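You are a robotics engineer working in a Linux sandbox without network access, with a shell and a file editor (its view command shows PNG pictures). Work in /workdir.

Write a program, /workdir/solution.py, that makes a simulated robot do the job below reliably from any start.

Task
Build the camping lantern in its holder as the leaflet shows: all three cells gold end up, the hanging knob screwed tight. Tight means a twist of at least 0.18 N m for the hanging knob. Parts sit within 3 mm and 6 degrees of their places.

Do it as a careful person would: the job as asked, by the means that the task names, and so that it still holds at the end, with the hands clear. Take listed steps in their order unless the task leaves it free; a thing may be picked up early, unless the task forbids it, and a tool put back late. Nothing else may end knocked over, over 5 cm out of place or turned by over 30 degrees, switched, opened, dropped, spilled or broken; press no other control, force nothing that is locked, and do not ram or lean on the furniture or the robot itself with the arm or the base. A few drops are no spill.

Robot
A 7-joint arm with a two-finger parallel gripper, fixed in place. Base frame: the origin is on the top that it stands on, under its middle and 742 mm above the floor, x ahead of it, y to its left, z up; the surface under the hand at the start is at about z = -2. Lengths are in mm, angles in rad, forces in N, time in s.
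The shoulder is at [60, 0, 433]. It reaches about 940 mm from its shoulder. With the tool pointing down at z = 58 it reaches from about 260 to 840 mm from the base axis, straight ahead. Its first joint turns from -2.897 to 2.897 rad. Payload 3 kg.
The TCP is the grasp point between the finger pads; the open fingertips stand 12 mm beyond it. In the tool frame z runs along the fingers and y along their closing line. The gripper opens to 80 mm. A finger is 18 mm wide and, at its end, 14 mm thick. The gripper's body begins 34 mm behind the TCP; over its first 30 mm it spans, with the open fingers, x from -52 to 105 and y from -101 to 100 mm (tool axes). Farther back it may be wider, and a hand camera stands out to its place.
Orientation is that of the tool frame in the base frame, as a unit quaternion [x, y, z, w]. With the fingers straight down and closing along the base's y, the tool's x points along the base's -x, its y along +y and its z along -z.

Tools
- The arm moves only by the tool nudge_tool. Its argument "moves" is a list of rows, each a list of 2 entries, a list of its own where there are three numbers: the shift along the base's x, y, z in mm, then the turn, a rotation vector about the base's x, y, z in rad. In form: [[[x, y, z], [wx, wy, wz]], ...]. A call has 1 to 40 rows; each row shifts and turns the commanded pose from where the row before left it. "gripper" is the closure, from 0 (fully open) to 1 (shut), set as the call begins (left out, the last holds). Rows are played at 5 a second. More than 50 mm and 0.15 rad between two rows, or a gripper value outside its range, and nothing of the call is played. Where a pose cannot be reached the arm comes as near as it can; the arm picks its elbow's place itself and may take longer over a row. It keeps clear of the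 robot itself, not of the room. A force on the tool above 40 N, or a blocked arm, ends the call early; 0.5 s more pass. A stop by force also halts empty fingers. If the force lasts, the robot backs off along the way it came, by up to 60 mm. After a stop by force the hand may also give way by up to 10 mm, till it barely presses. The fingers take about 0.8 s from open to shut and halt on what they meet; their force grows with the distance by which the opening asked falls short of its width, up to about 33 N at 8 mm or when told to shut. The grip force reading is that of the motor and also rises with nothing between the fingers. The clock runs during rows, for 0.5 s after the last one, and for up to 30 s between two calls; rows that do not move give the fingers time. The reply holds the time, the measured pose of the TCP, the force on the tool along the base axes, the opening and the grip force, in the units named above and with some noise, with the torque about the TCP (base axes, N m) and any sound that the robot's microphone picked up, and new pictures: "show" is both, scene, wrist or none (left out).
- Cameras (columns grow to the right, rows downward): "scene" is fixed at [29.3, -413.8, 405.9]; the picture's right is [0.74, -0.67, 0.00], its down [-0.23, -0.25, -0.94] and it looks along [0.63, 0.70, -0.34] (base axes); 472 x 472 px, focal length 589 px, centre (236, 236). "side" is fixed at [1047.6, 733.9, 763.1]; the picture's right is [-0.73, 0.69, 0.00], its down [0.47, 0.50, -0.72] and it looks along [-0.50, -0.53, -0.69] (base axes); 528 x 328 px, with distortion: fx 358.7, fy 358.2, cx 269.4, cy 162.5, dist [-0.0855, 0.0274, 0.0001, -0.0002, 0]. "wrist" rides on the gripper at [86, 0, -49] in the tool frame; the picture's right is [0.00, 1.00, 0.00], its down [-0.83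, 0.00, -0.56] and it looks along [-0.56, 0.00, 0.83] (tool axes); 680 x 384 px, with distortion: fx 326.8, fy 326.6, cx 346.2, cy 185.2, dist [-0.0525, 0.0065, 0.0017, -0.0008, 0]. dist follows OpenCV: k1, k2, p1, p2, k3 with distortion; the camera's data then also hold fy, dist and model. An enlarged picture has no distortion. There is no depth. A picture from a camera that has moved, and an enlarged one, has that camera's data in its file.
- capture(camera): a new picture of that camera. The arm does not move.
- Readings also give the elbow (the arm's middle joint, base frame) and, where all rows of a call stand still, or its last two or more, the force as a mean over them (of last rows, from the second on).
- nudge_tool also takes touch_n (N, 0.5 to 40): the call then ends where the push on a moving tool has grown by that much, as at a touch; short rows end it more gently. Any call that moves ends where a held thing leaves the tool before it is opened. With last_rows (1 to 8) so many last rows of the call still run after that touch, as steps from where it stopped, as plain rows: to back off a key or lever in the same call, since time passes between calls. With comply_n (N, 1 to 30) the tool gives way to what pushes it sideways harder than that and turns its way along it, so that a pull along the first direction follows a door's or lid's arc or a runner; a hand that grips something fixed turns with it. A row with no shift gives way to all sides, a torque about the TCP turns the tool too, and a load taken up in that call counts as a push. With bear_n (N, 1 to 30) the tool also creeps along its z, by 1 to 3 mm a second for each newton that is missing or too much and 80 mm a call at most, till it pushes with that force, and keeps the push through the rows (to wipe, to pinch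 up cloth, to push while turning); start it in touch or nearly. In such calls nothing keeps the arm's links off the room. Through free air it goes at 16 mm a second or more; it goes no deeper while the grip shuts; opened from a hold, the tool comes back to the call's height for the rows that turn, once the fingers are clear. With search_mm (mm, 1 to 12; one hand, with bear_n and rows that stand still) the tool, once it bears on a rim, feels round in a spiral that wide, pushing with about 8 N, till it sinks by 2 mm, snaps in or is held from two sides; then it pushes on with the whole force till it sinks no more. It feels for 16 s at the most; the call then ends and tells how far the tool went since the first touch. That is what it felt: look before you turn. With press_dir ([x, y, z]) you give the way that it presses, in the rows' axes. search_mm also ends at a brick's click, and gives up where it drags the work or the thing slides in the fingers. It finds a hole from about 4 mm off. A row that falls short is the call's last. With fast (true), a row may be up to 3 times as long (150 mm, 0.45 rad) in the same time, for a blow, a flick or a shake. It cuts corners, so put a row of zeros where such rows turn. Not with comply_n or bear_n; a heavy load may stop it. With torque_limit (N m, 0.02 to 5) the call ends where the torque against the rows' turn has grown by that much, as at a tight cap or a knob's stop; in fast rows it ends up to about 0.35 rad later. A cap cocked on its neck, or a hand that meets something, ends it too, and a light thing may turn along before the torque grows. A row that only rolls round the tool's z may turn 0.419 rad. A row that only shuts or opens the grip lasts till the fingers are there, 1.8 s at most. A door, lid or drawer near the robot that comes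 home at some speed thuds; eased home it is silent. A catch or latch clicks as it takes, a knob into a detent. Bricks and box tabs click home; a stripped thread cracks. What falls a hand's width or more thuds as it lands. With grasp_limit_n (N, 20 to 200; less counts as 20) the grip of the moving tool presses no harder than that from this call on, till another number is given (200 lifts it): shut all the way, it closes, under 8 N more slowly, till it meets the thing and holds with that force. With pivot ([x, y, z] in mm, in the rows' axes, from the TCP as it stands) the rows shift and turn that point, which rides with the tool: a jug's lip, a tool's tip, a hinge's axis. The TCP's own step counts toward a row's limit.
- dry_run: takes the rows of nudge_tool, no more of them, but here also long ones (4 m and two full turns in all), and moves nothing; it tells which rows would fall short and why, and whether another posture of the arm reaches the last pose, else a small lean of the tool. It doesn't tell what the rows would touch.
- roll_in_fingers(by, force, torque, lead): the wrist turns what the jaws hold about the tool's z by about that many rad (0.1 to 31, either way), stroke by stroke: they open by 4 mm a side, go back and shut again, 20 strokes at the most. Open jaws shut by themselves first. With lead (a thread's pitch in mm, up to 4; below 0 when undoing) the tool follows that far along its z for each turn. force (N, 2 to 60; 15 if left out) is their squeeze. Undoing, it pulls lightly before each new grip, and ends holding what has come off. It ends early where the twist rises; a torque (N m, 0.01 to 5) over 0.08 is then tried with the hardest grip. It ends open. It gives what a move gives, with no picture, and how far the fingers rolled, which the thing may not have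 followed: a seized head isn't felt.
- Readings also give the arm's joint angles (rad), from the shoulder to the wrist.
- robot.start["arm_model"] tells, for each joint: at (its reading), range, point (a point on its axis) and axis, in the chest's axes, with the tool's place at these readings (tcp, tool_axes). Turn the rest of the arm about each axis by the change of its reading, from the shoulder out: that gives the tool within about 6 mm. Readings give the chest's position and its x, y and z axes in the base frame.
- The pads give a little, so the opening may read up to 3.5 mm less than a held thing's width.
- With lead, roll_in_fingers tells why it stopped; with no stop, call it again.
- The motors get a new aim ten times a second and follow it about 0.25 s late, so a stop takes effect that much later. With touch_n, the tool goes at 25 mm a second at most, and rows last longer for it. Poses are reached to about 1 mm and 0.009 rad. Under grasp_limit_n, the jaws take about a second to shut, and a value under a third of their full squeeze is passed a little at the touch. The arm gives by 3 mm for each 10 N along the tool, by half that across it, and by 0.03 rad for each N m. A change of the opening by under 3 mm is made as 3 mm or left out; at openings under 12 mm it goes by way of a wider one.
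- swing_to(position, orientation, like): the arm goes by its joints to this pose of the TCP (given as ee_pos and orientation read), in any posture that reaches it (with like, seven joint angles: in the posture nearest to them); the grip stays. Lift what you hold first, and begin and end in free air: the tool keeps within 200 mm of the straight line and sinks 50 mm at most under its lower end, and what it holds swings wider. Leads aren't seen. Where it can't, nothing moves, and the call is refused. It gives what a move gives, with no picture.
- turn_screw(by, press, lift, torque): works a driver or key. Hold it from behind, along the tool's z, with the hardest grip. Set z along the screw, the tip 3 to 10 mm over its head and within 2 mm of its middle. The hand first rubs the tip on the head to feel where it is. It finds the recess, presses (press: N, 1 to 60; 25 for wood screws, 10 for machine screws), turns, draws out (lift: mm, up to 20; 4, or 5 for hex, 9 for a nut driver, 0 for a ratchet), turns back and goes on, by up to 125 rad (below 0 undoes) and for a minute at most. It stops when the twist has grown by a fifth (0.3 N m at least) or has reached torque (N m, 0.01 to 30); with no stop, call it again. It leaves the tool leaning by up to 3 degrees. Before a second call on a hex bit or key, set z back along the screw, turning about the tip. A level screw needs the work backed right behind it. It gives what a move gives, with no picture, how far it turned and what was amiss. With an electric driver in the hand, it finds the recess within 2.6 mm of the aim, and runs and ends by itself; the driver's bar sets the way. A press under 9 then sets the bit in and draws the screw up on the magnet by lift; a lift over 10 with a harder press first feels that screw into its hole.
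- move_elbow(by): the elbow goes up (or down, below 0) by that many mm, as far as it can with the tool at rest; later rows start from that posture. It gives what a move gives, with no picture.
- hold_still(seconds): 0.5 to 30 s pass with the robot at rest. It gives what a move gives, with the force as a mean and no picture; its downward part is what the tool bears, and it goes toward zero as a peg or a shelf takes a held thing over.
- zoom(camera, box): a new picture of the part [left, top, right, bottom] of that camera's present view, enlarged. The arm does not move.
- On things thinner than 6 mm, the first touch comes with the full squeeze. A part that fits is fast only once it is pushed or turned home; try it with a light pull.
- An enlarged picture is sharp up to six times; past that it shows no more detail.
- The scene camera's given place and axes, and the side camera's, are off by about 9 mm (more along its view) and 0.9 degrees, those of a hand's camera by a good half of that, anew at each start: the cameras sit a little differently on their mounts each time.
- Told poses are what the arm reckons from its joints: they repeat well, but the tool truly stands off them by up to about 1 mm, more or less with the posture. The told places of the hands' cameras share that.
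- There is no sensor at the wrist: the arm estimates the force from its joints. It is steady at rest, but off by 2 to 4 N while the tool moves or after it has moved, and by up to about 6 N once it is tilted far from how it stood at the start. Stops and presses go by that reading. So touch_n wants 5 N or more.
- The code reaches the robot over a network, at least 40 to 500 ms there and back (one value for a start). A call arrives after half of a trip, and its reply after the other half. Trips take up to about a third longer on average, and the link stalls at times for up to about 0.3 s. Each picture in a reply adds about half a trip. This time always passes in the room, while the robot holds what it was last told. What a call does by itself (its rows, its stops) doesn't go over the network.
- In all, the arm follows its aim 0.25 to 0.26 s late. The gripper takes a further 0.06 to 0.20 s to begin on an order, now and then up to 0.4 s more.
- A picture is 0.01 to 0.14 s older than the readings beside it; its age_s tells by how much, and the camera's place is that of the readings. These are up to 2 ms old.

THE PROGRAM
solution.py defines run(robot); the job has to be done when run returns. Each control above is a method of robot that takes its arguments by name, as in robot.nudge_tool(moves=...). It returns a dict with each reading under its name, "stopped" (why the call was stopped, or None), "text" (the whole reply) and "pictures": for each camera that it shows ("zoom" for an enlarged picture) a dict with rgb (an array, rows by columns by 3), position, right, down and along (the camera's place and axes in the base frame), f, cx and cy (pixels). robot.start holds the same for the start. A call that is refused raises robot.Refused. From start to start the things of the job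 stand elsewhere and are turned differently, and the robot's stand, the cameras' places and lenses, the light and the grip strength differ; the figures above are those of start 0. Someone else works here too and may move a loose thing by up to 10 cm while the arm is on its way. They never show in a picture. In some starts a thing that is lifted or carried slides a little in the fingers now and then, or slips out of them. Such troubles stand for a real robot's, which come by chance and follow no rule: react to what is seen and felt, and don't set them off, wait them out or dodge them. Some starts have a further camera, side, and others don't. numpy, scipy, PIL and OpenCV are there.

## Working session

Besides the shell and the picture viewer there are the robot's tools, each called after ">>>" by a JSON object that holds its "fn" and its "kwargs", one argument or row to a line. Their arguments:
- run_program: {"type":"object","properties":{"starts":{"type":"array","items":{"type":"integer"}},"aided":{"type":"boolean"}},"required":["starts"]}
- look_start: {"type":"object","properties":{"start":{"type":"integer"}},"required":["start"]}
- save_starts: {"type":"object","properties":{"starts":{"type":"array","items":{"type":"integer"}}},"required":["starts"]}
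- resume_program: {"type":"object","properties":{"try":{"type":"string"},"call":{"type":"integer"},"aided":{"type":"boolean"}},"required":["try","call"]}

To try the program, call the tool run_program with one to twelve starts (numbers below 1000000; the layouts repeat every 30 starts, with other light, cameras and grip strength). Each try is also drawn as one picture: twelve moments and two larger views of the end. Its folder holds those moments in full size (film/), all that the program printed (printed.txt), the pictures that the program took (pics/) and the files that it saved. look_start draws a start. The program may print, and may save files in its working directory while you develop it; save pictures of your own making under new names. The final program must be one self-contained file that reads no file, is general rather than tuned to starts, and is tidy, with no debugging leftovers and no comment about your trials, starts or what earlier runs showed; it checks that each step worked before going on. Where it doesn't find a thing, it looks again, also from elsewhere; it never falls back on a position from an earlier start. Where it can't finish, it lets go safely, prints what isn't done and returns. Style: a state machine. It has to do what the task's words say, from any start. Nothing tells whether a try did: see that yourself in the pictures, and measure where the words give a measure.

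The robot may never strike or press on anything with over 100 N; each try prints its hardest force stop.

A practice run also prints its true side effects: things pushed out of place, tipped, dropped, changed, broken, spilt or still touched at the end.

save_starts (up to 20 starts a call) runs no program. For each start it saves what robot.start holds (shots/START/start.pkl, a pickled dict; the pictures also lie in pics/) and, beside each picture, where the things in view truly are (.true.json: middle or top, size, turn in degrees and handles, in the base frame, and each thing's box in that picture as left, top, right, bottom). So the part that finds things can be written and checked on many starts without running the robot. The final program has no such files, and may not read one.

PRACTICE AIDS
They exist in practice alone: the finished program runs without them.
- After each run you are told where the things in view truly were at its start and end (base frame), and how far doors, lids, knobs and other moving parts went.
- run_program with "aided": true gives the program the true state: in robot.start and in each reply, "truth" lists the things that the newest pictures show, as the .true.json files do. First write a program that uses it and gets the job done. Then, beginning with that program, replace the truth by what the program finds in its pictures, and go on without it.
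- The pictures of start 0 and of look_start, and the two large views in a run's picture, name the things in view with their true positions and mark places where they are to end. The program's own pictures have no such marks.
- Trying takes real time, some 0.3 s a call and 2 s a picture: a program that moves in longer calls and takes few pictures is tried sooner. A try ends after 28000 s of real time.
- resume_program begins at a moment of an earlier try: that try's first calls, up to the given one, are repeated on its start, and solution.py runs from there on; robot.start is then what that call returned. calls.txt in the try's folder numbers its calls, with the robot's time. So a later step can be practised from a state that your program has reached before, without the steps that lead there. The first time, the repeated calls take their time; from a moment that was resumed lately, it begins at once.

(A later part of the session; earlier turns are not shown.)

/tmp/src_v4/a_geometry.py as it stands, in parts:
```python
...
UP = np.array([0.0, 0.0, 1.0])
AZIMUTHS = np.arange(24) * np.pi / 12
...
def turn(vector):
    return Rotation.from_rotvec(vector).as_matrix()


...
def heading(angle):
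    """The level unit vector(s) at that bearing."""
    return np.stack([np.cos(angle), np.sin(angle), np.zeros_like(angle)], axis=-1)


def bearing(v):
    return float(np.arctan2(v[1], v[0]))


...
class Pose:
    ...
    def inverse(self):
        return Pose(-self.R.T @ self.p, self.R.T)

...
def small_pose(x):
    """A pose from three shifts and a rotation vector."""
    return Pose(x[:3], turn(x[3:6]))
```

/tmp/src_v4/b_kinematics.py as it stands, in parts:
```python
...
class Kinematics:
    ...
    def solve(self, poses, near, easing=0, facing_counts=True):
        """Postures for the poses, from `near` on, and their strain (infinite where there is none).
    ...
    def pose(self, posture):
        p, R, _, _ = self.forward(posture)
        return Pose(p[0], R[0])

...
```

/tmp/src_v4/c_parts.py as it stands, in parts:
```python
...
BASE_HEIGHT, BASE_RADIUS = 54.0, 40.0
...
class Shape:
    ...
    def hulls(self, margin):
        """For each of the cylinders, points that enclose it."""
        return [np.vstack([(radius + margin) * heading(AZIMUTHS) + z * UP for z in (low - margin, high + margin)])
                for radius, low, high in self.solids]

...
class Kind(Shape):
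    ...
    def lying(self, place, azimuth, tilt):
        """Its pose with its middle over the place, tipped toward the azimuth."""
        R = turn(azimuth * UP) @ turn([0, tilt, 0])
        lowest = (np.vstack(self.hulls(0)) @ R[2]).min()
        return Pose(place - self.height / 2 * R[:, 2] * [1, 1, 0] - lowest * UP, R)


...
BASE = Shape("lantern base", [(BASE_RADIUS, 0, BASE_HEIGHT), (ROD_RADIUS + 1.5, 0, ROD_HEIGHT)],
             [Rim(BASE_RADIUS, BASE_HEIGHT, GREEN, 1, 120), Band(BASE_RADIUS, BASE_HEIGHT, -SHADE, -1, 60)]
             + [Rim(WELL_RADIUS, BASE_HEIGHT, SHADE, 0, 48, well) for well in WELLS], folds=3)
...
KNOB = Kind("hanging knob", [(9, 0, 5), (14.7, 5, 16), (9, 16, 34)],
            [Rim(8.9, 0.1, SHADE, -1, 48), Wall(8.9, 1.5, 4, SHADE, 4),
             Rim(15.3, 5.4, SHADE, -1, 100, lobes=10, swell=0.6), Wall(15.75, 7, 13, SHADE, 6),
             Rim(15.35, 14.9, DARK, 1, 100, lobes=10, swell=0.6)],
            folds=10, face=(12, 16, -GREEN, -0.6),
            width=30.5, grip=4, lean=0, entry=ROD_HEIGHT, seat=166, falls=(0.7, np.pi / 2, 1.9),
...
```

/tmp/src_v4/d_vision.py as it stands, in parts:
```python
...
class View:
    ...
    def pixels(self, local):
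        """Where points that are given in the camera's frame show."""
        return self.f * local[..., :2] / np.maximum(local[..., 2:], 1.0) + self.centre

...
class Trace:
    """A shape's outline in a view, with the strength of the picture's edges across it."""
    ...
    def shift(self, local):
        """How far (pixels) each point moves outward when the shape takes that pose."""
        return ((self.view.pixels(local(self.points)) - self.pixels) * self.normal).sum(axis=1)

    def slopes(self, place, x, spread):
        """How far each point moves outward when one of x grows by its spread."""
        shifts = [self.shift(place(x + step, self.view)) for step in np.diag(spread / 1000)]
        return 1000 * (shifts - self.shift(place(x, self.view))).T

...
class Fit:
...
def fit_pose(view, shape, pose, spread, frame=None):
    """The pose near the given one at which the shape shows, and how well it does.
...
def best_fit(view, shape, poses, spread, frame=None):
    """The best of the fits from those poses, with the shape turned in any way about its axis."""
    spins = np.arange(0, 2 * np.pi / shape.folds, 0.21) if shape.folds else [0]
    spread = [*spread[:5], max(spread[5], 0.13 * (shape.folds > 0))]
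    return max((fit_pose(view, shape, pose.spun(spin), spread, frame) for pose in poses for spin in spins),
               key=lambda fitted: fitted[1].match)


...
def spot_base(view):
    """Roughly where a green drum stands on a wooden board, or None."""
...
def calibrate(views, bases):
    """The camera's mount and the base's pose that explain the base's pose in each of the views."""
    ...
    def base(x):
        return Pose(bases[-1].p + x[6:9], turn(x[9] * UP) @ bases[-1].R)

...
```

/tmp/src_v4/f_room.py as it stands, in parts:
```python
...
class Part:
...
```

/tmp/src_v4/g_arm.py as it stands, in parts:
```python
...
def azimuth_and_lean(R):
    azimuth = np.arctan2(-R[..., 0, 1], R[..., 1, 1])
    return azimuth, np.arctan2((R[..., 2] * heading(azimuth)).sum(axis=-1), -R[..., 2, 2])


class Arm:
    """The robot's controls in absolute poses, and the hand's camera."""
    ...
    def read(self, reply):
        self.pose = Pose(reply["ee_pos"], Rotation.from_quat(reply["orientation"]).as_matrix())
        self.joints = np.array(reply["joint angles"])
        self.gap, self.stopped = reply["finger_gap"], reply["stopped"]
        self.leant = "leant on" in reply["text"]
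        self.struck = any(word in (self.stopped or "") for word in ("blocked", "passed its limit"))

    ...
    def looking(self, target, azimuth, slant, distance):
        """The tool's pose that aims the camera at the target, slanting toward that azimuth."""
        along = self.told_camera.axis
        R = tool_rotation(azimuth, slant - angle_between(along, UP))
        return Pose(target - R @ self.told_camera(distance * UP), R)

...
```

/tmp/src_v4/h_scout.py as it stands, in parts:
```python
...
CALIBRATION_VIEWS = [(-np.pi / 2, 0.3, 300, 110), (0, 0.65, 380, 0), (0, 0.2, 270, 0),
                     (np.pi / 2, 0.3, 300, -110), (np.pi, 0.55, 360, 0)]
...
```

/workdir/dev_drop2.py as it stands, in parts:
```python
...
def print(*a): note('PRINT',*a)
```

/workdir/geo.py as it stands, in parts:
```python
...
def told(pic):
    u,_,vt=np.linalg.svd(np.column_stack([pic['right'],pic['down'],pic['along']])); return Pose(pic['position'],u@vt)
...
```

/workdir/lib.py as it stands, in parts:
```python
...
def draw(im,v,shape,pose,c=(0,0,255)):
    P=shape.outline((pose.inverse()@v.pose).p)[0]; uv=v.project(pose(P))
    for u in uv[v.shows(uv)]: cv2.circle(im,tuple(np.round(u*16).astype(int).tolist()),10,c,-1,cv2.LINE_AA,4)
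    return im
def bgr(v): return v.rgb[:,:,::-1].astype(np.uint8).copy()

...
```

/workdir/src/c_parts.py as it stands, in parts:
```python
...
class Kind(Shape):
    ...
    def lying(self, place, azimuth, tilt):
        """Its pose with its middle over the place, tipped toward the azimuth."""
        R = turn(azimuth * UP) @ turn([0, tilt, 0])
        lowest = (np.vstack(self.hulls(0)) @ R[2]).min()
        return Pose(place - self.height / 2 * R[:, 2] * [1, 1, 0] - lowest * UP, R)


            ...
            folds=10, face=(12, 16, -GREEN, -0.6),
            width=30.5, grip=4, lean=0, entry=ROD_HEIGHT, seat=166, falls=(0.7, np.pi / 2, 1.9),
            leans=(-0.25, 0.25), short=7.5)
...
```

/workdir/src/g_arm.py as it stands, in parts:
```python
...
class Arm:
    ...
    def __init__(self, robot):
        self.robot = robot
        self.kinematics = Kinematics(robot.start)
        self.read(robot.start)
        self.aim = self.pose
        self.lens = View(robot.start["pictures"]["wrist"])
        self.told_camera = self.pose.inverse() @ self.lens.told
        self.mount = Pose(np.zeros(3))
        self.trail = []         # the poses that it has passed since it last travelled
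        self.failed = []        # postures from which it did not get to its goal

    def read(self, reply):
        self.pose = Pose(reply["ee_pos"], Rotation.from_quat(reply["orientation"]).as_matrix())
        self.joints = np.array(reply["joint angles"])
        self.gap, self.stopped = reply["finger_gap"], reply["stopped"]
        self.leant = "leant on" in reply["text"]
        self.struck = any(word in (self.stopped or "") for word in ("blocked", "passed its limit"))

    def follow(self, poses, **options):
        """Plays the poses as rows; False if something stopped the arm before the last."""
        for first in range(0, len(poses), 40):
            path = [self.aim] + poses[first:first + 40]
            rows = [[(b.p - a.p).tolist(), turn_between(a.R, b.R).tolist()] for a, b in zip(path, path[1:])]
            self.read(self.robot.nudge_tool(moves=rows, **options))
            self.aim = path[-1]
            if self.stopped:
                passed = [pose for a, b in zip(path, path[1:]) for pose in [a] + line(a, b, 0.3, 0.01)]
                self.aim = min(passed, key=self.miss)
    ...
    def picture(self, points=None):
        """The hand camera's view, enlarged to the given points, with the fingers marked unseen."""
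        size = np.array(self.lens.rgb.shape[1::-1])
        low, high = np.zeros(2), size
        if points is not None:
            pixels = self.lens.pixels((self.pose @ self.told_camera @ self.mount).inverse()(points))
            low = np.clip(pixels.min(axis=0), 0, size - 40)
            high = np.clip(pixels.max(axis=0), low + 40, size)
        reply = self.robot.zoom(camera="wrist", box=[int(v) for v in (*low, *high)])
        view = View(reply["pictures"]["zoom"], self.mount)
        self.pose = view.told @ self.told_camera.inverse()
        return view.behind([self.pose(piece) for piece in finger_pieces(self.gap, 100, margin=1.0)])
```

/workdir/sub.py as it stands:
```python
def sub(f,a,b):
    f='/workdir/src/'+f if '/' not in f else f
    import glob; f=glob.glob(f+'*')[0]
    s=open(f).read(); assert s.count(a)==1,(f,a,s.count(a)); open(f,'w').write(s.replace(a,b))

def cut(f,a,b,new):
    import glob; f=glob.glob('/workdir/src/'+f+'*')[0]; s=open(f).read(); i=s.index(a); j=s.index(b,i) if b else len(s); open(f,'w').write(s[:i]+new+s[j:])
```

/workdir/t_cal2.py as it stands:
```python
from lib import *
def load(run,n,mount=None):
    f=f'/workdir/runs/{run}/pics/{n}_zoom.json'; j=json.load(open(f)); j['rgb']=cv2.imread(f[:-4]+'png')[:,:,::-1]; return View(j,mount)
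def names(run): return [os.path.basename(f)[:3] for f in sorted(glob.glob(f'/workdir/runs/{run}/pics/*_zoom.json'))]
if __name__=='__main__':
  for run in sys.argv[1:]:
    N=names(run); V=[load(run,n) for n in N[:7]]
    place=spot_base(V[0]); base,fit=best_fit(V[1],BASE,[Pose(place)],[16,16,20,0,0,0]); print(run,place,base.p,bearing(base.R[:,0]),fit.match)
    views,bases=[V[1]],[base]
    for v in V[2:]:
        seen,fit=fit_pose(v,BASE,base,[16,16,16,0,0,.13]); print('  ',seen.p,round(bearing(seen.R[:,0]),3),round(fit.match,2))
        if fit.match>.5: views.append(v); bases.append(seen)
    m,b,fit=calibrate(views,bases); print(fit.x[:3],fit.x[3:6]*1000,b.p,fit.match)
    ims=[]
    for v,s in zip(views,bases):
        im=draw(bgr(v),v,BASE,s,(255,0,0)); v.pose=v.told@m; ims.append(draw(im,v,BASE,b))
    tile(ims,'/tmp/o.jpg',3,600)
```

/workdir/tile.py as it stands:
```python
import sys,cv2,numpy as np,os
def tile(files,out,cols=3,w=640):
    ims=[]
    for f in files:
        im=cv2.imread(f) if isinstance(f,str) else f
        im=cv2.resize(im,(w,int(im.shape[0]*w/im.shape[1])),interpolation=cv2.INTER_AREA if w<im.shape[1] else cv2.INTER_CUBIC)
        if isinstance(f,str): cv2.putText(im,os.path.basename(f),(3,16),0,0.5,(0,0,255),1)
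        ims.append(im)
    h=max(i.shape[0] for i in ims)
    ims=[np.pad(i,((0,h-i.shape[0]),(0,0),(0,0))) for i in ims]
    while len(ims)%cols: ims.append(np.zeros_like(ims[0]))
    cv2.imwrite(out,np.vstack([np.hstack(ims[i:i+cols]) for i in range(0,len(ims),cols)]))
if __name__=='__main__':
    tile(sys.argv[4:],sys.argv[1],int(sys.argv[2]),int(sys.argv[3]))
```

View /tmp/o.jpg

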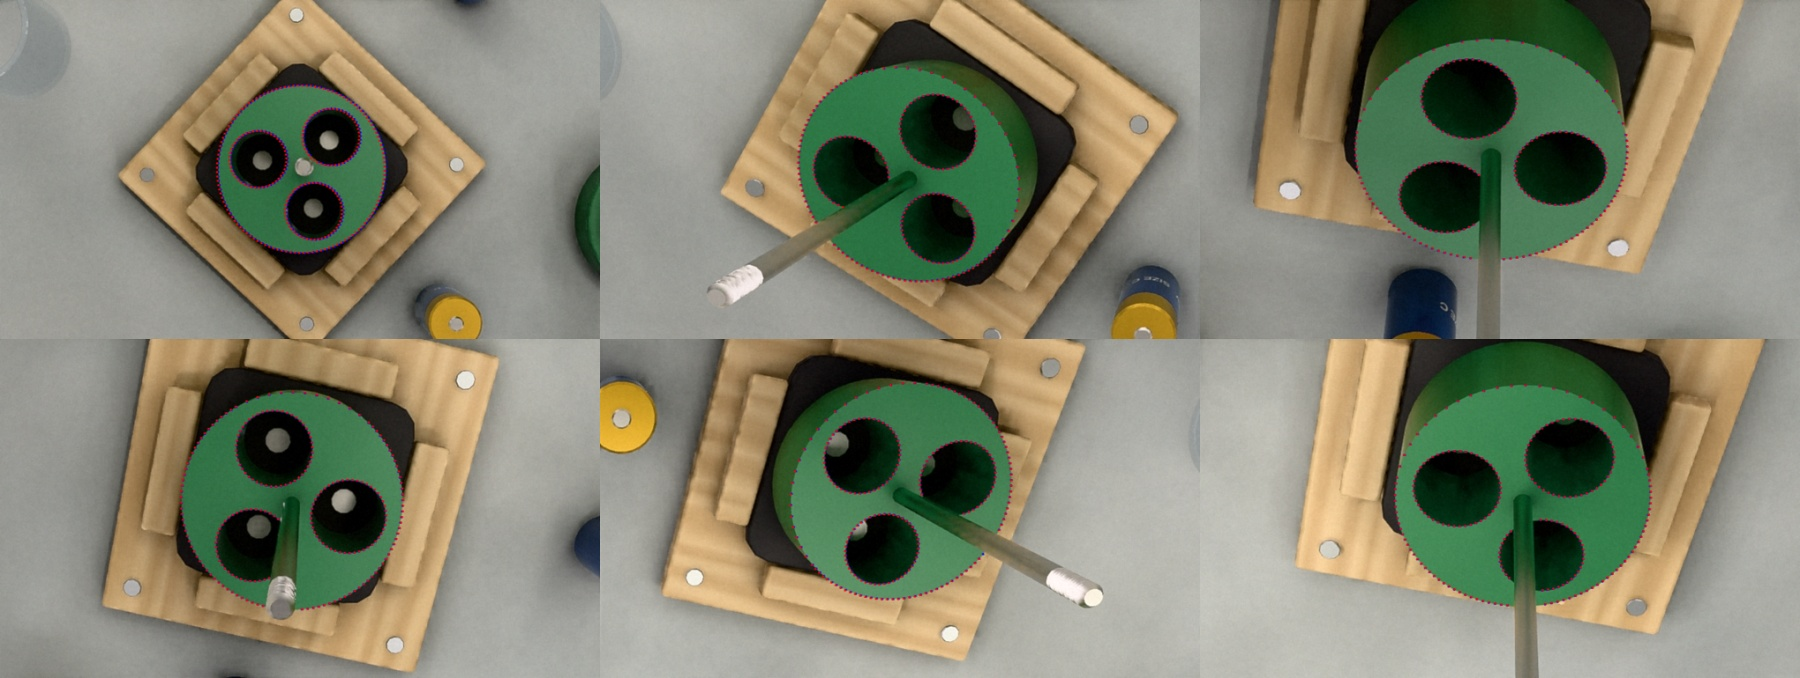

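```bash
cd /workdir && cat runs/027_start54/pics/004_zoom.json | tr -d '\n ' ; echo; python3 - <<'E'
from t_cal2 import *
for run in ('027_start54','028_start54'):
    for n in names(run)[:20]:
        j=json.load(open(f'runs/{run}/pics/{n}_zoom.json')); print(run,n,j['position'],j['right'],j['along'],j.get('age_s'),j['f'],j['cx'],j['cy'])
E
grep -E '^   #' runs/028_start54/log.txt | head -24 | cut -c1-150; head -24 runs/028_start54/calls.txt | tr '\n' ';'
```

```text
{"position":[254.8,560.8,430.0],"right":[-0.001,1.0,-0.0011],"down":[1.0,0.0009,-0.0011],"along":[-0.0011,-0.0011,-1.0],"f":892.8,"cx":330.6,"cy":198.7,"age_s":0.084}
027_start54 003 [254.1, 560.9, 429.6] [-0.0013, 1.0, -0.003] [0.006, -0.003, -1.0] 0.103 303.8 345.5 186.7
027_start54 004 [254.8, 560.8, 430.0] [-0.001, 1.0, -0.0011] [-0.0011, -0.0011, -1.0] 0.084 892.8 330.6 198.7
027_start54 008 [198.6, 681.2, 341.3] [0.1284, 0.9917, 0.0003] [0.296, -0.0381, -0.9545] 0.103 918.6 688.0 274.5
027_start54 011 [135.0, 366.3, 356.8] [-0.8641, 0.5034, -0.0006] [0.3063, 0.5247, -0.7943] 0.086 1457.5 342.9 215.8
027_start54 015 [223.5, 519.5, 319.5] [-0.8634, 0.5045, -0.0048] [0.106, 0.1722, -0.9793] 0.073 850.2 340.2 207.6
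027_start54 021 [363.3, 624.5, 341.7] [-0.5018, -0.865, 0.0023] [-0.2548, 0.1453, -0.956] 0.097 910.2 2.3 275.2
027_start54 026 [346.6, 727.9, 362.8] [0.8628, -0.5056, -0.0009] [-0.2638, -0.4485, -0.854] 0.084 1304.4 338.6 213.4
027_start54 031 [172.8, 326.8, 482.4] [-0.9432, 0.332, 0.0039] [-0.0041, 0.0, -1.0] 0.1 303.8 345.5 186.7
027_start54 036 [345.4, 817.7, 481.8] [0.9441, -0.3299, -0.0008] [-0.0003, 0.0018, -1.0] 0.076 303.8 345.5 186.7
027_start54 038 [256.4, 562.5, 482.3] [0.9446, -0.3282, 0.0002] [-0.0006, -0.0026, -1.0] 0.1 303.8 345.5 186.7
027_start54 042 [256.5, 562.7, 482.2] [0.9446, -0.3283, 0.0003] [-0.0008, -0.0035, -1.0] 0.102 303.8 345.5 186.7
027_start54 043 [256.5, 562.7, 482.3] [0.9446, -0.3284, 0.0003] [-0.0008, -0.0035, -1.0] 0.077 2031.2 17.9 1152.4
027_start54 044 [256.5, 562.7, 482.2] [0.9446, -0.3283, 0.0003] [-0.0008, -0.0035, -1.0] 0.075 2638.3 52.7 783.4
027_start54 045 [256.5, 562.7, 482.2] [0.9446, -0.3283, 0.0003] [-0.0008, -0.0035, -1.0] 0.096 3025.0 1198.9 591.4
027_start54 046 [256.5, 562.7, 482.2] [0.9446, -0.3283, 0.0003] [-0.0008, -0.0035, -1.0] 0.098 1330.4 446.5 766.8
027_start54 047 [256.5, 562.7, 482.2] [0.9446, -0.3284, 0.0003] [-0.0008, -0.0035, -1.0] 0.091 2210.3 -444.4 761.2
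027_start54 048 [256.5, 562.7, 482.3] [0.9446, -0.3283, 0.0003] [-0.0008, -0.0035, -1.0] 0.073 1432.2 378.2 -355.2
027_start54 049 [256.5, 562.7, 482.2] [0.9446, -0.3284, 0.0003] [-0.0008, -0.0035, -1.0] 0.094 1647.4 1086.0 83.9
027_start54 050 [256.5, 562.7, 482.2] [0.9446, -0.3284, 0.0003] [-0.0008, -0.0035, -1.0] 0.073 2720.1 1283.5 -634.2
027_start54 054 [207.1, 704.7, 388.7] [0.7046, -0.7096, 0.0013] [-0.1394, -0.1403, -0.9802] 0.095 303.8 345.5 186.7
028_start54 003 [254.6, 561.0, 430.3] [-0.0024, 1.0, -0.0011] [0.0019, -0.0011, -1.0] 0.083 303.8 345.5 186.7
028_start54 004 [254.7, 560.9, 430.2] [-0.0021, 1.0, -0.0009] [0.0019, -0.0009, -1.0] 0.087 899.2 330.5 197.4
028_start54 008 [201.3, 681.4, 341.9] [0.1332, 0.9911, -0.0036] [0.293, -0.0429, -0.9552] 0.099 918.6 683.8 277.3
028_start54 012 [136.3, 366.2, 357.1] [-0.8626, 0.5059, 0.0007] [0.3074, 0.5253, -0.7934] 0.082 1457.5 347.5 220.5
028_start54 015 [225.1, 518.9, 319.5] [-0.8622, 0.5066, -0.0008] [0.1026, 0.1731, -0.9795] 0.105 850.2 342.8 205.0
028_start54 021 [364.9, 623.6, 341.4] [-0.5058, -0.8627, -0.0017] [-0.2508, 0.1488, -0.9565] 0.087 909.7 -0.3 272.3
028_start54 026 [348.4, 726.9, 362.2] [0.8636, -0.504, 0.0026] [-0.26, -0.4499, -0.8544] 0.091 1291.2 346.5 211.3
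028_start54 031 [172.6, 327.1, 479.9] [-0.9445, 0.3285, -0.0009] [0.0002, -0.0024, -1.0] 0.073 303.8 345.5 186.7
028_start54 036 [345.6, 818.0, 479.9] [0.9434, -0.3316, -0.0001] [-0.001, -0.0027, -1.0] 0.092 303.8 345.5 186.7
028_start54 039 [256.5, 561.8, 479.9] [0.9432, -0.3323, 0.0008] [0.0012, 0.001, -1.0] 0.08 303.8 345.5 186.7
028_start54 042 [256.5, 562.1, 480.0] [0.9432, -0.3322, 0.001] [0.0011, 0.0002, -1.0] 0.096 303.8 345.5 186.7
028_start54 043 [256.5, 562.1, 480.0] [0.9432, -0.3322, 0.001] [0.0011, 0.0002, -1.0] 0.102 1999.3 23.0 1134.3
028_start54 044 [256.5, 562.1, 480.0] [0.9432, -0.3322, 0.001] [0.0011, 0.0002, -1.0] 0.077 2638.3 61.3 783.4
028_start54 045 [256.5, 562.1, 480.0] [0.9433, -0.3322, 0.001] [0.0011, 0.0002, -1.0] 0.084 2882.1 1167.0 563.5
028_start54 046 [256.5, 562.1, 480.0] [0.9432, -0.3322, 0.001] [0.0011, 0.0002, -1.0] 0.09 1316.7 449.3 758.9
028_start54 048 [256.5, 562.1, 480.0] [0.9432, -0.3322, 0.001] [0.0011, 0.0002, -1.0] 0.082 2133.1 -417.3 741.1
028_start54 049 [256.5, 562.1, 480.0] [0.9432, -0.3322, 0.001] [0.0011, 0.0002, -1.0] 0.098 1430.7 378.2 -363.4
028_start54 050 [256.5, 562.1, 480.0] [0.9432, -0.3322, 0.001] [0.0011, 0.0002, -1.0] 0.103 1624.5 1081.0 77.8
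028_start54 051 [256.5, 562.1, 480.0] [0.9432, -0.3322, 0.001] [0.0011, 0.0002, -1.0] 0.073 2720.1 1288.0 -651.3
028_start54 055 [207.1, 707.3, 386.6] [0.707, -0.7072, -0.0001] [-0.1411, -0.141, -0.9799] 0.091 303.8 345.5 186.7
   #1 swing 0  t2 [391. 281. 292.] F [-1.4  0.5  0.4] g 80.0 dq0.00 
   #2 swing 0  t4 [297.7 561.  341.2] F [-1.5  0.8  0.8] g 80.0 dq0.02 
   #5 swing 0  t8 [268.3 671.7 293.6] F [-2.2 -0.5  0.2] g 80.0 dq0.01 
   #6 swing 0  t9 [268.3 671.9 269.6] F [-2.1 -0.8  0. ] g 80.0 dq0.01 
   #8 swing 0  t10 [268.8 671.6 293.9] F [-1.5 -0.2 -0.1] g 80.0 dq0.00 
   #9 swing 0  t13 [180.9 442.1 312.9] F [0.  0.9 0.4] g 80.0 dq0.13 
   #11 swing 0  t16 [255.8 570.6 294.5] F [-2.2 -0.8  2.5] g 80.0 dq0.01 
   #12 swing 0  t16 [255.6 570.6 241.2] F [-0.7  0.8  2.4] g 80.0 dq0.02 
   #14 swing 0  t18 [256.9 570.  294.9] F [-2.2  0.8  2.5] g 80.0 dq0.01 
   #15 swing 0  t19 [286.8 611.2 289.7] F [-1.  -0.3  1.3] g 80.0 dq0.05 
   #16 swing 0  t21 [307.  658.3 294.3] F [-1.3  0.2  0.6] g 80.0 dq0.02 
   #17 swing 0  t22 [307.1 657.8 269.6] F [0.5 1.  1.9] g 80.0 dq0.02 
   #19 swing 0  t23 [307.4 656.9 293.6] F [-1.3 -0.4  2.2] g 80.0 dq0.03 
   #20 swing 0  t25 [305.2 656.1 299.4] F [-1.5  0.2  1.3] g 80.0 dq0.01 
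   #21 swing 0  t27 [306.9 655.3 309.1] F [-1.4  0.8 -0.6] g 80.0 dq0.02 
   #23 swing 0  t30 [268.5 567.7 336.9] F [-0.7  0.3  0.2] g 80.0 dq0.05 
   #24 swing 0  t32 [228.1 469.8 365.2] F [-1.   0.6  2.3] g 80.0 dq0.10 
   #25 swing 0  t34 [187.  367.5 390.9] F [-2.  -0.6  1.7] g 80.0 dq0.08 
   #27 swing 0  t37 [242.3 523.  374.1] F [-1.1  0.5  1.9] g 80.0 dq0.02 
   #28 swing 0  t39 [290.2 666.  374.7] F [ 0.2 -0.5  1.2] g 80.0 dq0.07 
   #29 swing 0  t41 [330.7 777.3 391.5] F [ 0.9  0.7 -1.1] g 80.0 dq0.06 
   #31 swing 0  t44 [242.  521.3 390.8] F [0.4 0.5 0.3] g 80.0 dq0.10 
   #33 nudge 2 {'gripper': 0.0} t47 [241.9 521.6 391. ] F [0.3 0.7 0.2] g 80.0  
   #34 swing 0  t48 [241.9 521.6 391. ] F [0.4 0.7 0.2] g 80.0 dq0.10 
1 1.9 s swing_to;2 4.3 s swing_to;3 4.3 s zoom;4 4.5 s zoom;5 7.5 s swing_to;6 9.1 s swing_to;7 9.2 s zoom;8 10.3 s swing_to;9 12.8 s swing_to;10 12.9 s zoom;11 15.6 s swing_to;12 16.5 s swing_to;13 16.5 s zoom;14 17.7 s swing_to;15 19.4 s swing_to;16 21.1 s swing_to;17 21.9 s swing_to;18 22.0 s zoom;19 23.2 s swing_to;20 25.2 s swing_to;21 27.1 s swing_to;22 27.2 s zoom;23 29.8 s swing_to;24 31.9 s swing_to;
```

```bash
cd /workdir && cat > t_sens.py <<'E'
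from lib import *
S=pickle.load(open('/workdir/shots/0/start.pkl','rb'))
class R: start=S
arm=Arm(R)
def sens(CV,first=True,N=300):
    rng=np.random.default_rng(0); base=Pose(np.zeros(3)); top=BASE_HEIGHT*UP; tools=[arm.looking(base.p,2.0,0,430)] if first else []
    for az,sl,d,aside in CV: tools.append(arm.looking(top+aside*heading(az+np.pi/2),az,sl,d))
    views=[]
    for k,t in enumerate(tools):
        v=copy(arm.lens); v.told=v.pose=t@arm.told_camera
        px=arm.lens.pixels(v.pose.inverse()(top+(80 if first and k==0 else 62)*heading(AZIMUTHS))); lo,hi=px.min(0),px.max(0); z=min(680/(hi-lo)[0],384/(hi-lo)[1])
        v.f=arm.lens.f*z; v.centre=(arm.lens.centre-(lo+hi)/2)*z+[340,192]; views.append(v)
    spread=np.array([5,5,5,.01,.01,.01,10,10,10,.1])
    place=lambda x,v:(v.told@small_pose(x)).inverse()@Pose(x[6:9],turn(x[9]*UP))
    T=[Trace(v,BASE,v.pose.inverse(),1.) for v in views]; A=np.vstack([t.slopes(place,np.zeros(10),spread) for t in T]); out=[]
    for _ in range(N):
        miss=np.concatenate([t.shift((tool@small_pose(rng.normal(0,[.3,.3,.3,.0005,.0005,.0005]))@arm.told_camera).inverse()) for t,tool in zip(T,tools)])
        x=spread*np.linalg.solve(A.T@A+4*np.eye(10),A.T@miss)
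        tcp=arm.told_camera.inverse().p; out.append([*x[:3],*(1000*x[3:6]),*x[6:9],*(small_pose(x)(tcp)-tcp)])
    print(np.std(out,axis=0),'low tcp',np.round([t.p[2] for t in tools]),'lean',np.round([azimuth_and_lean(t.R)[1] for t in tools],1))
h=np.pi/2
sens(CALIBRATION_VIEWS)
sens(CALIBRATION_VIEWS+[(0,1.1,260,0)])
sens(CALIBRATION_VIEWS+[(0,1.0,260,0),(h,1.0,260,0),(-h,1.,260,0)])
sens(CALIBRATION_VIEWS+[(0,-.3,330,0)])
sens(CALIBRATION_VIEWS+[(0,1.0,280,0),(np.pi,-.3,330,0)])
sens([(-h,.3,300,110),(0,1.0,380,0),(0,.2,270,0),(h,.3,300,-110),(np.pi,.55,360,0)])
sens([(-h,.3,300,110),(-.8,1.0,270,0),(0,.65,450,0),(0,.2,270,0),(.8,1.,270,0),(h,.3,300,-110),(np.pi,.55,360,0)])
E
python3 t_sens.py; for r in runs/02[34]*; do grep -h '^CAL' $r/log.txt | awk '{printf "%s ", $0}' | sed 's/.*\] \[//' ; grep -A12 -h 'STATE verify' $r/log.txt | grep 'see.*cell' | sed 's/.*up) //; s/tilt.* m/m/; s/ w.*//' | tr '\n' ' '; echo; done
```

```text
[1.21 1.05 0.89 3.39 3.48 2.64 0.19 0.21 0.74 0.87 0.77 0.93] low tcp [341. 268. 312. 240. 268. 307.] lean [-0.6 -0.3  0.1 -0.4 -0.3 -0. ]
[1.1  0.94 0.65 2.64 3.21 2.72 0.17 0.19 0.49 0.77 0.72 0.64] low tcp [341. 268. 312. 240. 268. 307. 170.] lean [-0.6 -0.3  0.1 -0.4 -0.3 -0.   0.5]
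[0.7  0.78 0.54 2.27 2.2  2.33 0.14 0.17 0.39 0.5  0.59 0.51] low tcp [341. 268. 312. 240. 268. 307. 182. 182. 182.] lean [-0.6 -0.3  0.1 -0.4 -0.3 -0.   0.4  0.4  0.4]
[1.27 1.11 0.61 3.28 3.62 2.67 0.17 0.18 0.45 0.92 0.82 0.64] low tcp [341. 268. 312. 240. 268. 307. 272.] lean [-0.6 -0.3  0.1 -0.4 -0.3 -0.  -0.9]
[1.07 0.95 0.65 2.87 3.18 2.36 0.17 0.15 0.4  0.76 0.7  0.65] low tcp [341. 268. 312. 240. 268. 307. 193. 272.] lean [-0.6 -0.3  0.1 -0.4 -0.3 -0.   0.4 -0.9]
[1.24 0.96 0.68 3.05 3.58 2.57 0.2  0.21 0.54 0.89 0.7  0.7 ] low tcp [341. 268. 247. 240. 268. 307.] lean [-0.6 -0.3  0.4 -0.4 -0.3 -0. ]
[0.69 0.7  0.61 1.99 1.98 2.33 0.15 0.18 0.41 0.5  0.54 0.6 ] low tcp [341. 268. 188. 367. 240. 188. 268. 307.] lean [-0.6 -0.3  0.4  0.1 -0.4  0.4 -0.3 -0. ]
602.12 215.82  -8.94] 0.99 [-0.16 -0.27 -1.14] m0.62 [ 1.19 -1.59 -0.82] m0.47 [ 0.05 -0.51 -1.01] m0.57 
528.18 134.79  -7.11] 0.99 [ 1.42 -0.22  0.44] m0.60 [-0.03 -0.58  0.69] m0.57 [ 0.27 -1.22  0.39] m0.60 
117.  535.8  -4.8] 0.99 [-0.    0.23  0.2 ] m0.62 [ 0.2  -0.9   0.47] m0.48 [ 0.86 -0.16  0.17] m0.56 
557.61 225.69  -1.34] 0.98 [-0.49 -0.19 -0.82] m0.62 [ 0.32 -0.58 -0.73] m0.54 [ 0.46  0.36 -0.97] m0.58 
506.46 191.8   -2.45] 0.98 [ 0.09  0.44 -0.36] m0.62 [ 0.79  0.63 -0.25] m0.57 [ 1.51  0.34 -0.65] m0.58 
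 525.17 -209.37   -2.56] 0.99 [ 0.18  0.03 -1.05] m0.62 [ 0.02 -0.43 -0.68] m0.46 [ 0.11 -0.47 -1.02] m0.57 
327.96 463.12  -6.79] 0.99 [ 0.05 -0.5  -0.2 ] m0.61 [ 0.93 -0.98 -0.12] m0.50 [ 0.18  0.57 -0.36] m0.59 
469.39 251.49  -8.19] 0.98 [ 1.44  0.36 -0.53] m0.63 [ 0.75  0.45 -0.57] m0.63 [ 0.63 -0.48 -0.73] m0.65 
337.43 493.39  -8.48] 0.98 [-0.71  0.1  -1.12] m0.61 [-0.36  0.28 -1.17] m0.56 [-0.69 -0.24 -0.85] m0.58 
495.01 124.28  -1.18] 0.99 [ 0.44  0.25 -0.52] m0.62 [ 0.1  -0.22 -0.42] m0.60 [ 0.55 -0.93 -0.68] m0.59 
223.27 513.88  -3.01] 0.98 [0.   0.22 0.19] m0.60 [ 1.27 -0.53 -0.07] m0.49 [ 1.11  0.73 -0.4 ] m0.56 
595.31 228.7   -6.31] 0.91 [-0.14  0.45 -0.87] m0.59 [ 0.16  0.29 -0.25] m0.45 [ 0.59  1.17 -1.05] m0.45 
484.2  291.6   -5.54] 0.98 [-0.32  0.7  -1.11] m0.62 [-0.06  0.54 -1.09] m0.54 [-0.13  1.6  -1.18] m0.58 
198.53 514.67  -5.72] 0.98 [ 0.47 -0.    0.17] m0.63 [-0.5  -0.78 -0.29] m0.62 [-0.05 -0.37 -0.08] m0.60 
191.61 535.98  -9.24] 0.98 [ 1.12  1.22 -0.7 ] m0.62 [-0.27 -0.1  -0.22] m0.60 [ 0.35  1.43 -0.87] m0.46 
465.58 275.71  -4.3 ] 0.98 [ 0.11  0.97 -1.03] m0.62 [ 0.14 -0.06 -0.57] m0.52 [-0.29  0.02 -0.91] m0.59 
448.08 272.28  -5.38] 0.98 [-0.55 -1.39  0.12] m0.66 [ 0.12 -0.61 -0.3 ] m0.61 [ 0.9  -0.29 -0.62] m0.62 
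570.38 130.54  -3.06] 0.98 [ 0.13 -1.26 -0.47] m0.61 [ 1.27  1.36 -0.95] m0.54 [ 0.22  0.21 -0.7 ] m0.58 
240.85 557.23  -6.85] 0.98 [ 0.36 -0.47 -0.65] m0.61 [-0.18  1.08 -0.75] m0.55 [ 0.16  1.17 -0.46] m0.59 
436.2  284.81  -8.54] 0.98 [-0.29  0.22 -0.32] m0.62 [ 0.81  0.39 -0.16] m0.53 [-0.06 -0.24 -0.57] m0.58 
440.58 283.56  -8.84] 0.98 [ 0.13 -0.2  -0.17] m0.62 [-0.41  0.52 -0.1 ] m0.54 [-0.03  0.83 -0.47] m0.59 
512.85 163.33  -9.51] 0.9 [0.74 0.04 0.14] m0.61 [ 0.17 -0.36 -0.1 ] m0.48 [-0.02  0.52 -0.18] m0.53 
 172.13 -501.72   -0.97] 0.98 [-0.5  -1.12 -0.35] m0.62 [-0.09  0.21 -0.5 ] m0.56 [-0.48 -0.32 -0.28] m0.56 
305.92 407.06  -9.73] 0.98 [ 0.39 -1.38  0.09] m0.62 [-0.21 -0.41 -0.21] m0.62 [ 0.32 -0.12 -0.22] m0.58 
```

```bash
cd /workdir && python3 - <<'E'
import glob,re,collections
D=collections.defaultdict(list)
for f in sorted(glob.glob('runs/02[34]*/log.txt')):
    st=None;k=0
    for l in open(f):
        if l.startswith('STATE'): st=l.split()[1];k=0
        m=re.match(r'  see \d+ ([a-z ]+) \[.* m([\d.]+) w[\d.]+ s([\d.]+)',l)
        if m:
            D[(m[1],st if st!='grip' else ['last','lift'][min(k,1)])].append((float(m[2]),float(m[3]))); k+=1
import numpy as np
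for k in sorted(D): a=np.array(D[k]); print(k,len(a),'m',np.sort(a[:,0])[:5],np.median(a[:,0]),'s',np.sort(a[:,1])[:3])
E
ls runs/027_start58/pics/*zoom.png | wc -l; grep -n . runs/027_start58/calls.txt | awk 'NR>230 && NR<330' | grep -c zoom; ls runs/027_start58/pics/*zoom.png | awk 'NR>62' | head -64 | xargs python3 tile.py /tmp/o.jpg 8 240
```

```text
('cell', 'carry') 74 m [0.85 0.85 0.89 0.9  0.9 ] 0.95 s [0.54 0.54 0.54]
('cell', 'insert') 72 m [0.78 0.79 0.79 0.8  0.8 ] 0.93 s [0.54 0.54 0.55]
('cell', 'last') 96 m [0.   0.01 0.01 0.01 0.02] 0.92 s [1. 1. 1.]
('cell', 'lift') 86 m [0.78 0.78 0.81 0.83 0.84] 0.95 s [0.39 0.54 0.54]
('cell', 'set_down') 19 m [0.83 0.86 0.87 0.88 0.92] 0.98 s [0.39 0.4  0.6 ]
('cell', 'survey') 95 m [0.57 0.58 0.59 0.59 0.6 ] 0.78 s [0.3  0.39 0.46]
('cell', 'verify') 72 m [0.45 0.45 0.46 0.46 0.47] 0.59 s [0.85 0.88 0.91]
('diffuser tube', 'carry') 24 m [0.66 0.72 0.73 0.74 0.84] 0.9299999999999999 s [0.58 0.59 0.6 ]
('diffuser tube', 'insert') 24 m [0.64 0.68 0.72 0.75 0.79] 0.895 s [0.58 0.59 0.6 ]
('diffuser tube', 'last') 26 m [0.73 0.85 0.86 0.87 0.87] 0.97 s [1. 1. 1.]
('diffuser tube', 'lift') 25 m [0.62 0.63 0.65 0.66 0.69] 0.84 s [0.58 0.59 0.6 ]
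('diffuser tube', 'set_down') 2 m [0.65 1.  ] 0.825 s [0.67 0.68]
('diffuser tube', 'survey') 25 m [0.86 0.91 0.94 0.95 0.97] 0.99 s [0.53 1.   1.  ]
('diffuser tube', 'verify') 24 m [0.6  0.63 0.64 0.64 0.65] 0.735 s [0.88 0.88 0.88]
('globe', 'carry') 28 m [0.8  0.81 0.83 0.85 0.87] 0.96 s [0.52 0.52 0.52]
('globe', 'insert') 26 m [0.75 0.75 0.77 0.77 0.81] 0.855 s [0.52 0.52 0.52]
('globe', 'inspect') 2 m [0.   0.84] 0.42 s [1. 1.]
('globe', 'last') 33 m [0.73 0.74 0.76 0.8  0.8 ] 0.95 s [1. 1. 1.]
('globe', 'lift') 29 m [0.69 0.76 0.78 0.81 0.83] 0.94 s [0.5  0.52 0.53]
('globe', 'set_down') 8 m [0.89 0.98 0.99 0.99 1.  ] 0.995 s [0.65 0.66 0.66]
('globe', 'survey') 32 m [0.19 0.23 0.5  0.69 0.7 ] 0.91 s [0.53 0.72 0.84]
('globe', 'verify') 24 m [0.62 0.64 0.65 0.67 0.7 ] 0.78 s [0.58 0.59 0.87]
('hanging knob', 'carry') 24 m [0.73 0.74 0.77 0.8  0.8 ] 0.83 s [0.47 0.49 0.53]
('hanging knob', 'last') 29 m [0.81 0.85 0.9  0.9  0.9 ] 0.97 s [1. 1. 1.]
('hanging knob', 'lift') 28 m [0.34 0.68 0.71 0.71 0.74] 0.795 s [0.45 0.49 0.52]
('hanging knob', 'set_down') 8 m [0.72 0.77 0.77 0.79 0.82] 0.8049999999999999 s [0.54 0.54 0.56]
('hanging knob', 'survey') 27 m [0.04 0.41 0.77 0.82 0.85] 0.91 s [0.7  0.71 1.  ]
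('hanging knob', 'verify') 48 m [0.87 0.87 0.87 0.88 0.88] 0.95 s [1. 1. 1.]
('hood', 'carry') 26 m [0.94 0.94 0.95 0.95 0.95] 0.97 s [0.74 0.76 0.76]
('hood', 'last') 24 m [0.91 0.92 0.93 0.93 0.94] 0.955 s [1. 1. 1.]
('hood', 'lift') 24 m [0.84 0.91 0.92 0.93 0.93] 0.96 s [0.76 0.76 0.76]
('hood', 'survey') 24 m [0.9  0.9  0.93 0.94 0.97] 1.0 s [0.66 0.74 0.74]
('hood', 'verify') 24 m [0.74 0.74 0.74 0.74 0.74] 0.77 s [0.94 0.95 0.95]
('lamp deck', 'carry') 24 m [0.8  0.81 0.83 0.83 0.84] 0.91 s [0.73 0.75 0.77]
('lamp deck', 'insert') 2 m [0.56 0.67] 0.615 s [0.94 0.96]
('lamp deck', 'last') 27 m [0.07 0.85 0.87 0.88 0.9 ] 0.94 s [1. 1. 1.]
('lamp deck', 'lift') 26 m [0.83 0.85 0.9  0.92 0.93] 0.98 s [0.73 0.75 0.76]
('lamp deck', 'set_down') 2 m [0.85 0.98] 0.915 s [0.96 0.96]
('lamp deck', 'survey') 26 m [0.85 0.87 0.92 0.93 0.94] 0.97 s [0.67 0.95 0.95]
('lamp deck', 'verify') 24 m [0.61 0.63 0.65 0.65 0.66] 0.69 s [0.93 0.93 0.93]
('lantern base', 'find_holder') 24 m [0.98 0.98 0.99 0.99 1.  ] 1.0 s [1. 1. 1.]
246
50
```

View /tmp/o.jpg

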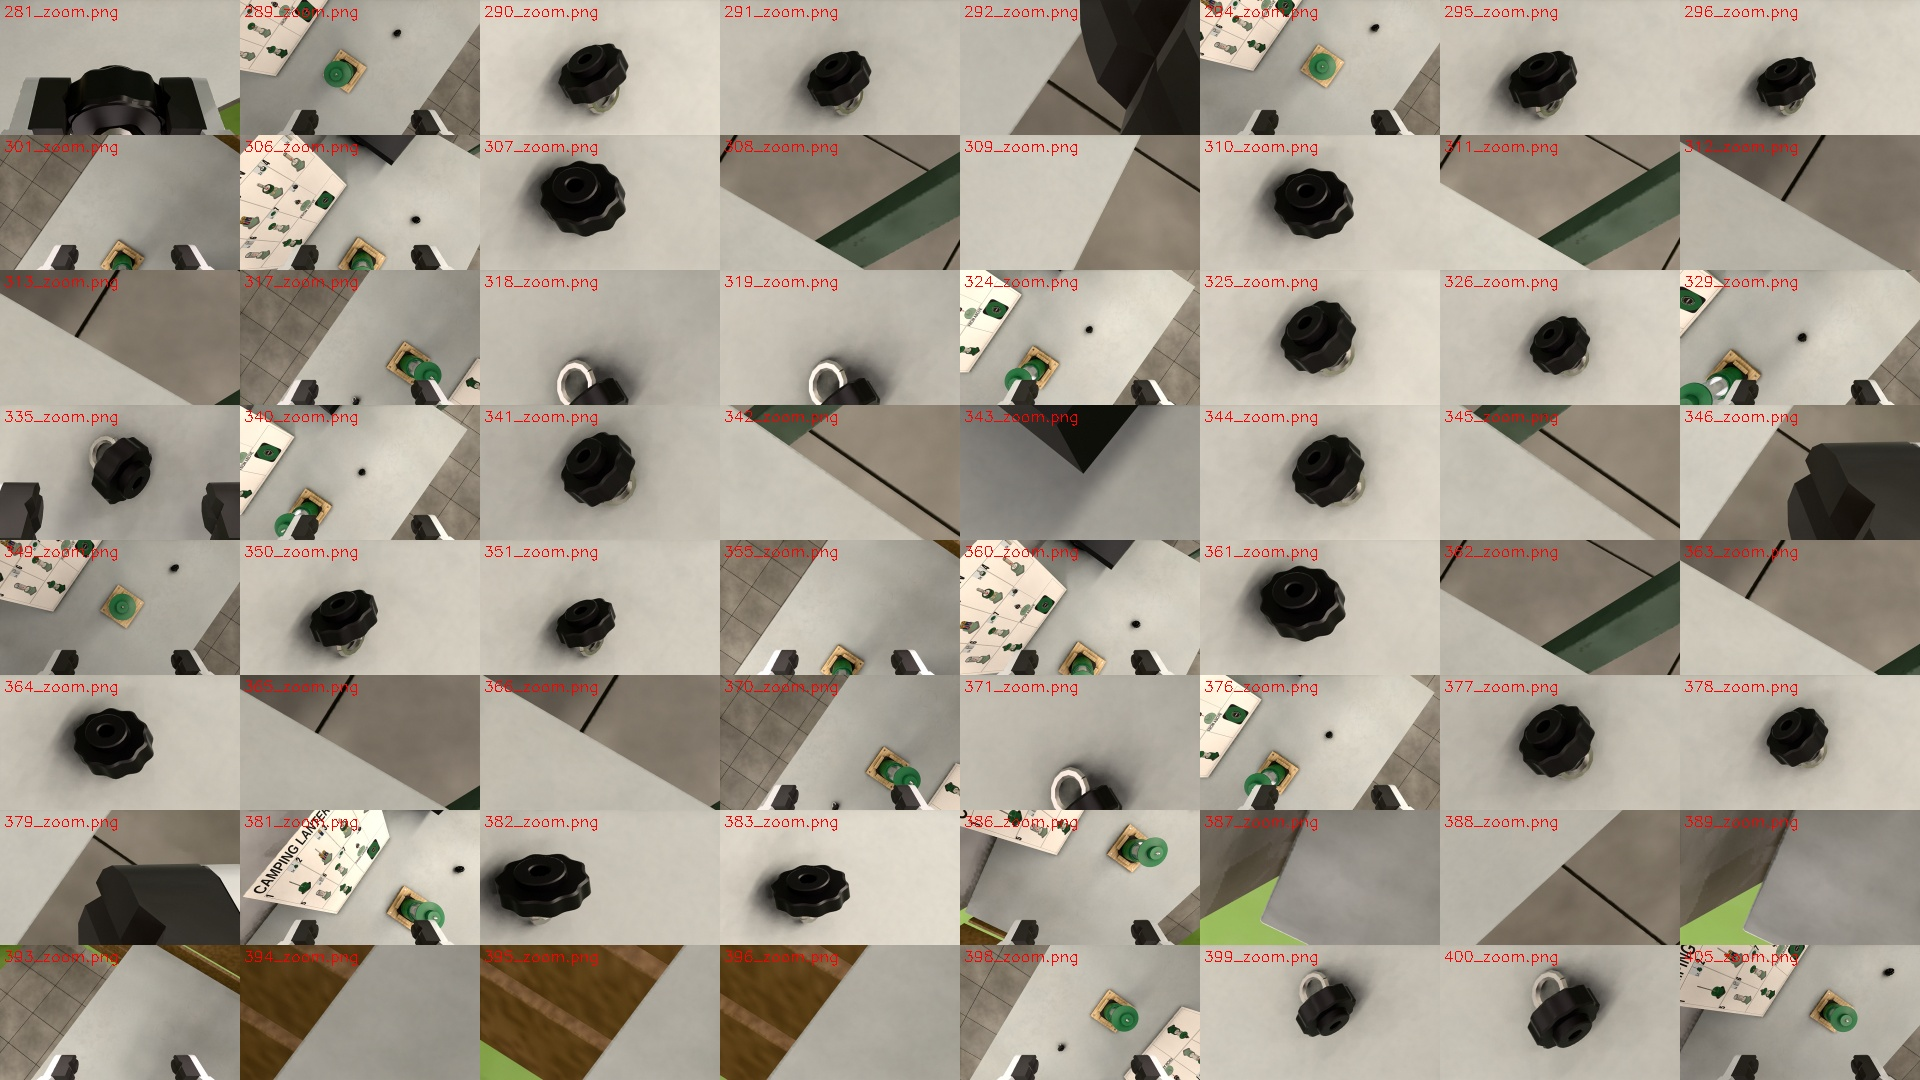

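```bash
cd /workdir && cat > e2.py <<'E'
from sub import *
sub('g_','''        self.read(robot.start)
''','''        self.read(robot.start)
        self.resting = False
''') if False else None
sub('g_','''        self.struck = any(word in (self.stopped or "") for word in ("blocked", "passed its limit"))
''','''        self.struck = any(word in (self.stopped or "") for word in ("blocked", "passed its limit"))
        self.at_rest = False

    def come_to_rest(self):
        """A picture is older than the camera's told place, so the two agree only once the arm has settled."""
        for _ in range(4):
            if not self.at_rest:
                before = self.pose
                self.read(self.robot.hold_still(seconds=0.5))
                self.at_rest = self.miss(before) < 1.0
''')
sub('g_','''        size = np.array(self.lens.rgb.shape[1::-1])
''','''        self.come_to_rest()
        size = np.array(self.lens.rgb.shape[1::-1])
''')
sub('c_','''        lowest = (np.vstack(self.hulls(0)) @ R[2]).min()
''','''        hulls = self.hulls(0)[:2] if self is KNOB else self.hulls(0)    # the knob's ring may lie flat
        lowest = (np.vstack(hulls) @ R[2]).min()
''')
sub('c_','falls=(0.7, np.pi / 2, 1.9)','falls=(0.7, np.pi / 2, 1.9, 2.2)')
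E
python3 e2.py; cat > t_knob.py <<'E'
from t_cal2 import *
def calib(run):
    N=names(run); V=[load(run,n) for n in N[:7]]
    place=spot_base(V[0]); base,fit=best_fit(V[1],BASE,[Pose(place)],[16,16,20,0,0,0]); views,bases=[V[1]],[base]
    for v in V[2:]:
        seen,fit=fit_pose(v,BASE,base,[16,16,16,0,0,.13])
        if fit.match>.5 and v.f>400: views.append(v); bases.append(seen)
    return calibrate(views,bases)[:2]
if __name__=='__main__':
    run='027_start58'; m,b=calib(run); c=np.array([244,444,3.]); print(b.p); ims=[]
    for n in '290 295 307 325 335 361 382 399'.split():
        v=load(run,n,m); t0=time.time(); R=[]
        for tilt in (0,)+KNOB.falls:
            P=[KNOB.lying(np.array([*c[:2],b.p[2]]),a,tilt) for a in (AZIMUTHS[::2] if tilt else [0])]
            R.append(best_fit(v,KNOB,P,[6,6,1,0,0,.3]))
        print(n,' | '.join('m%.2f s%.2f az%5.2f e%4.1f'%(f.match,f.seen,bearing(p.axis),np.linalg.norm(Part(KNOB,p).middle-c)) for p,f in R),'%.1fs'%(time.time()-t0))
        ims.append(draw(bgr(v),v,KNOB,R[-1][0]))
    tile(ims,'/tmp/o.jpg',3,640)
E
python3 t_knob.py
```

```text
[518.08 366.38  -8.94]
290 m0.44 s1.00 az 0.00 e 6.4 | m0.50 s1.00 az-2.53 e 9.2 | m0.49 s1.00 az 2.90 e 5.3 | m0.50 s1.00 az 1.52 e 1.4 | m0.78 s1.00 az 1.45 e 1.0 5.9s
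295 m0.51 s1.00 az 0.00 e 6.2 | m0.49 s1.00 az 2.60 e 7.5 | m0.47 s1.00 az 0.60 e 4.2 | m0.53 s1.00 az 2.82 e 5.6 | m0.75 s1.00 az 1.43 e 1.2 6.5s
307 m0.58 s1.00 az 0.00 e 7.0 | m0.78 s1.00 az 0.45 e 7.5 | m0.50 s1.00 az-1.20 e10.7 | m0.48 s1.00 az 1.54 e 1.9 | m0.99 s1.00 az 1.40 e 1.2 7.0s
325 m0.40 s1.00 az 0.00 e 6.1 | m0.62 s1.00 az 1.49 e 6.7 | m0.45 s1.00 az-0.84 e 6.3 | m0.54 s1.00 az 1.75 e 2.7 | m0.88 s1.00 az 1.44 e 1.2 6.2s
335 m0.44 s1.00 az 0.00 e 7.7 | m0.54 s1.00 az-1.73 e10.5 | m0.47 s1.00 az 1.04 e 3.9 | m0.47 s1.00 az-1.94 e10.1 | m0.77 s1.00 az 1.53 e 1.2 6.0s
361 m0.59 s1.00 az 0.00 e 7.0 | m0.74 s1.00 az 0.44 e 7.6 | m0.50 s1.00 az 2.35 e 6.0 | m0.51 s1.00 az 1.96 e 3.5 | m0.98 s1.00 az 1.40 e 1.4 6.5s
382 m0.42 s1.00 az 0.00 e 6.3 | m0.42 s1.00 az-0.92 e 9.0 | m0.41 s1.00 az 2.50 e 6.1 | m0.46 s1.00 az-2.99 e 9.8 | m0.61 s1.00 az 1.57 e 3.2 5.8s
399 m0.44 s1.00 az 0.00 e 6.2 | m0.48 s1.00 az 1.19 e 7.1 | m0.75 s1.00 az 1.14 e 3.4 | m0.48 s1.00 az 2.58 e 4.3 | m0.78 s1.00 az 1.52 e 1.9 6.2s
```

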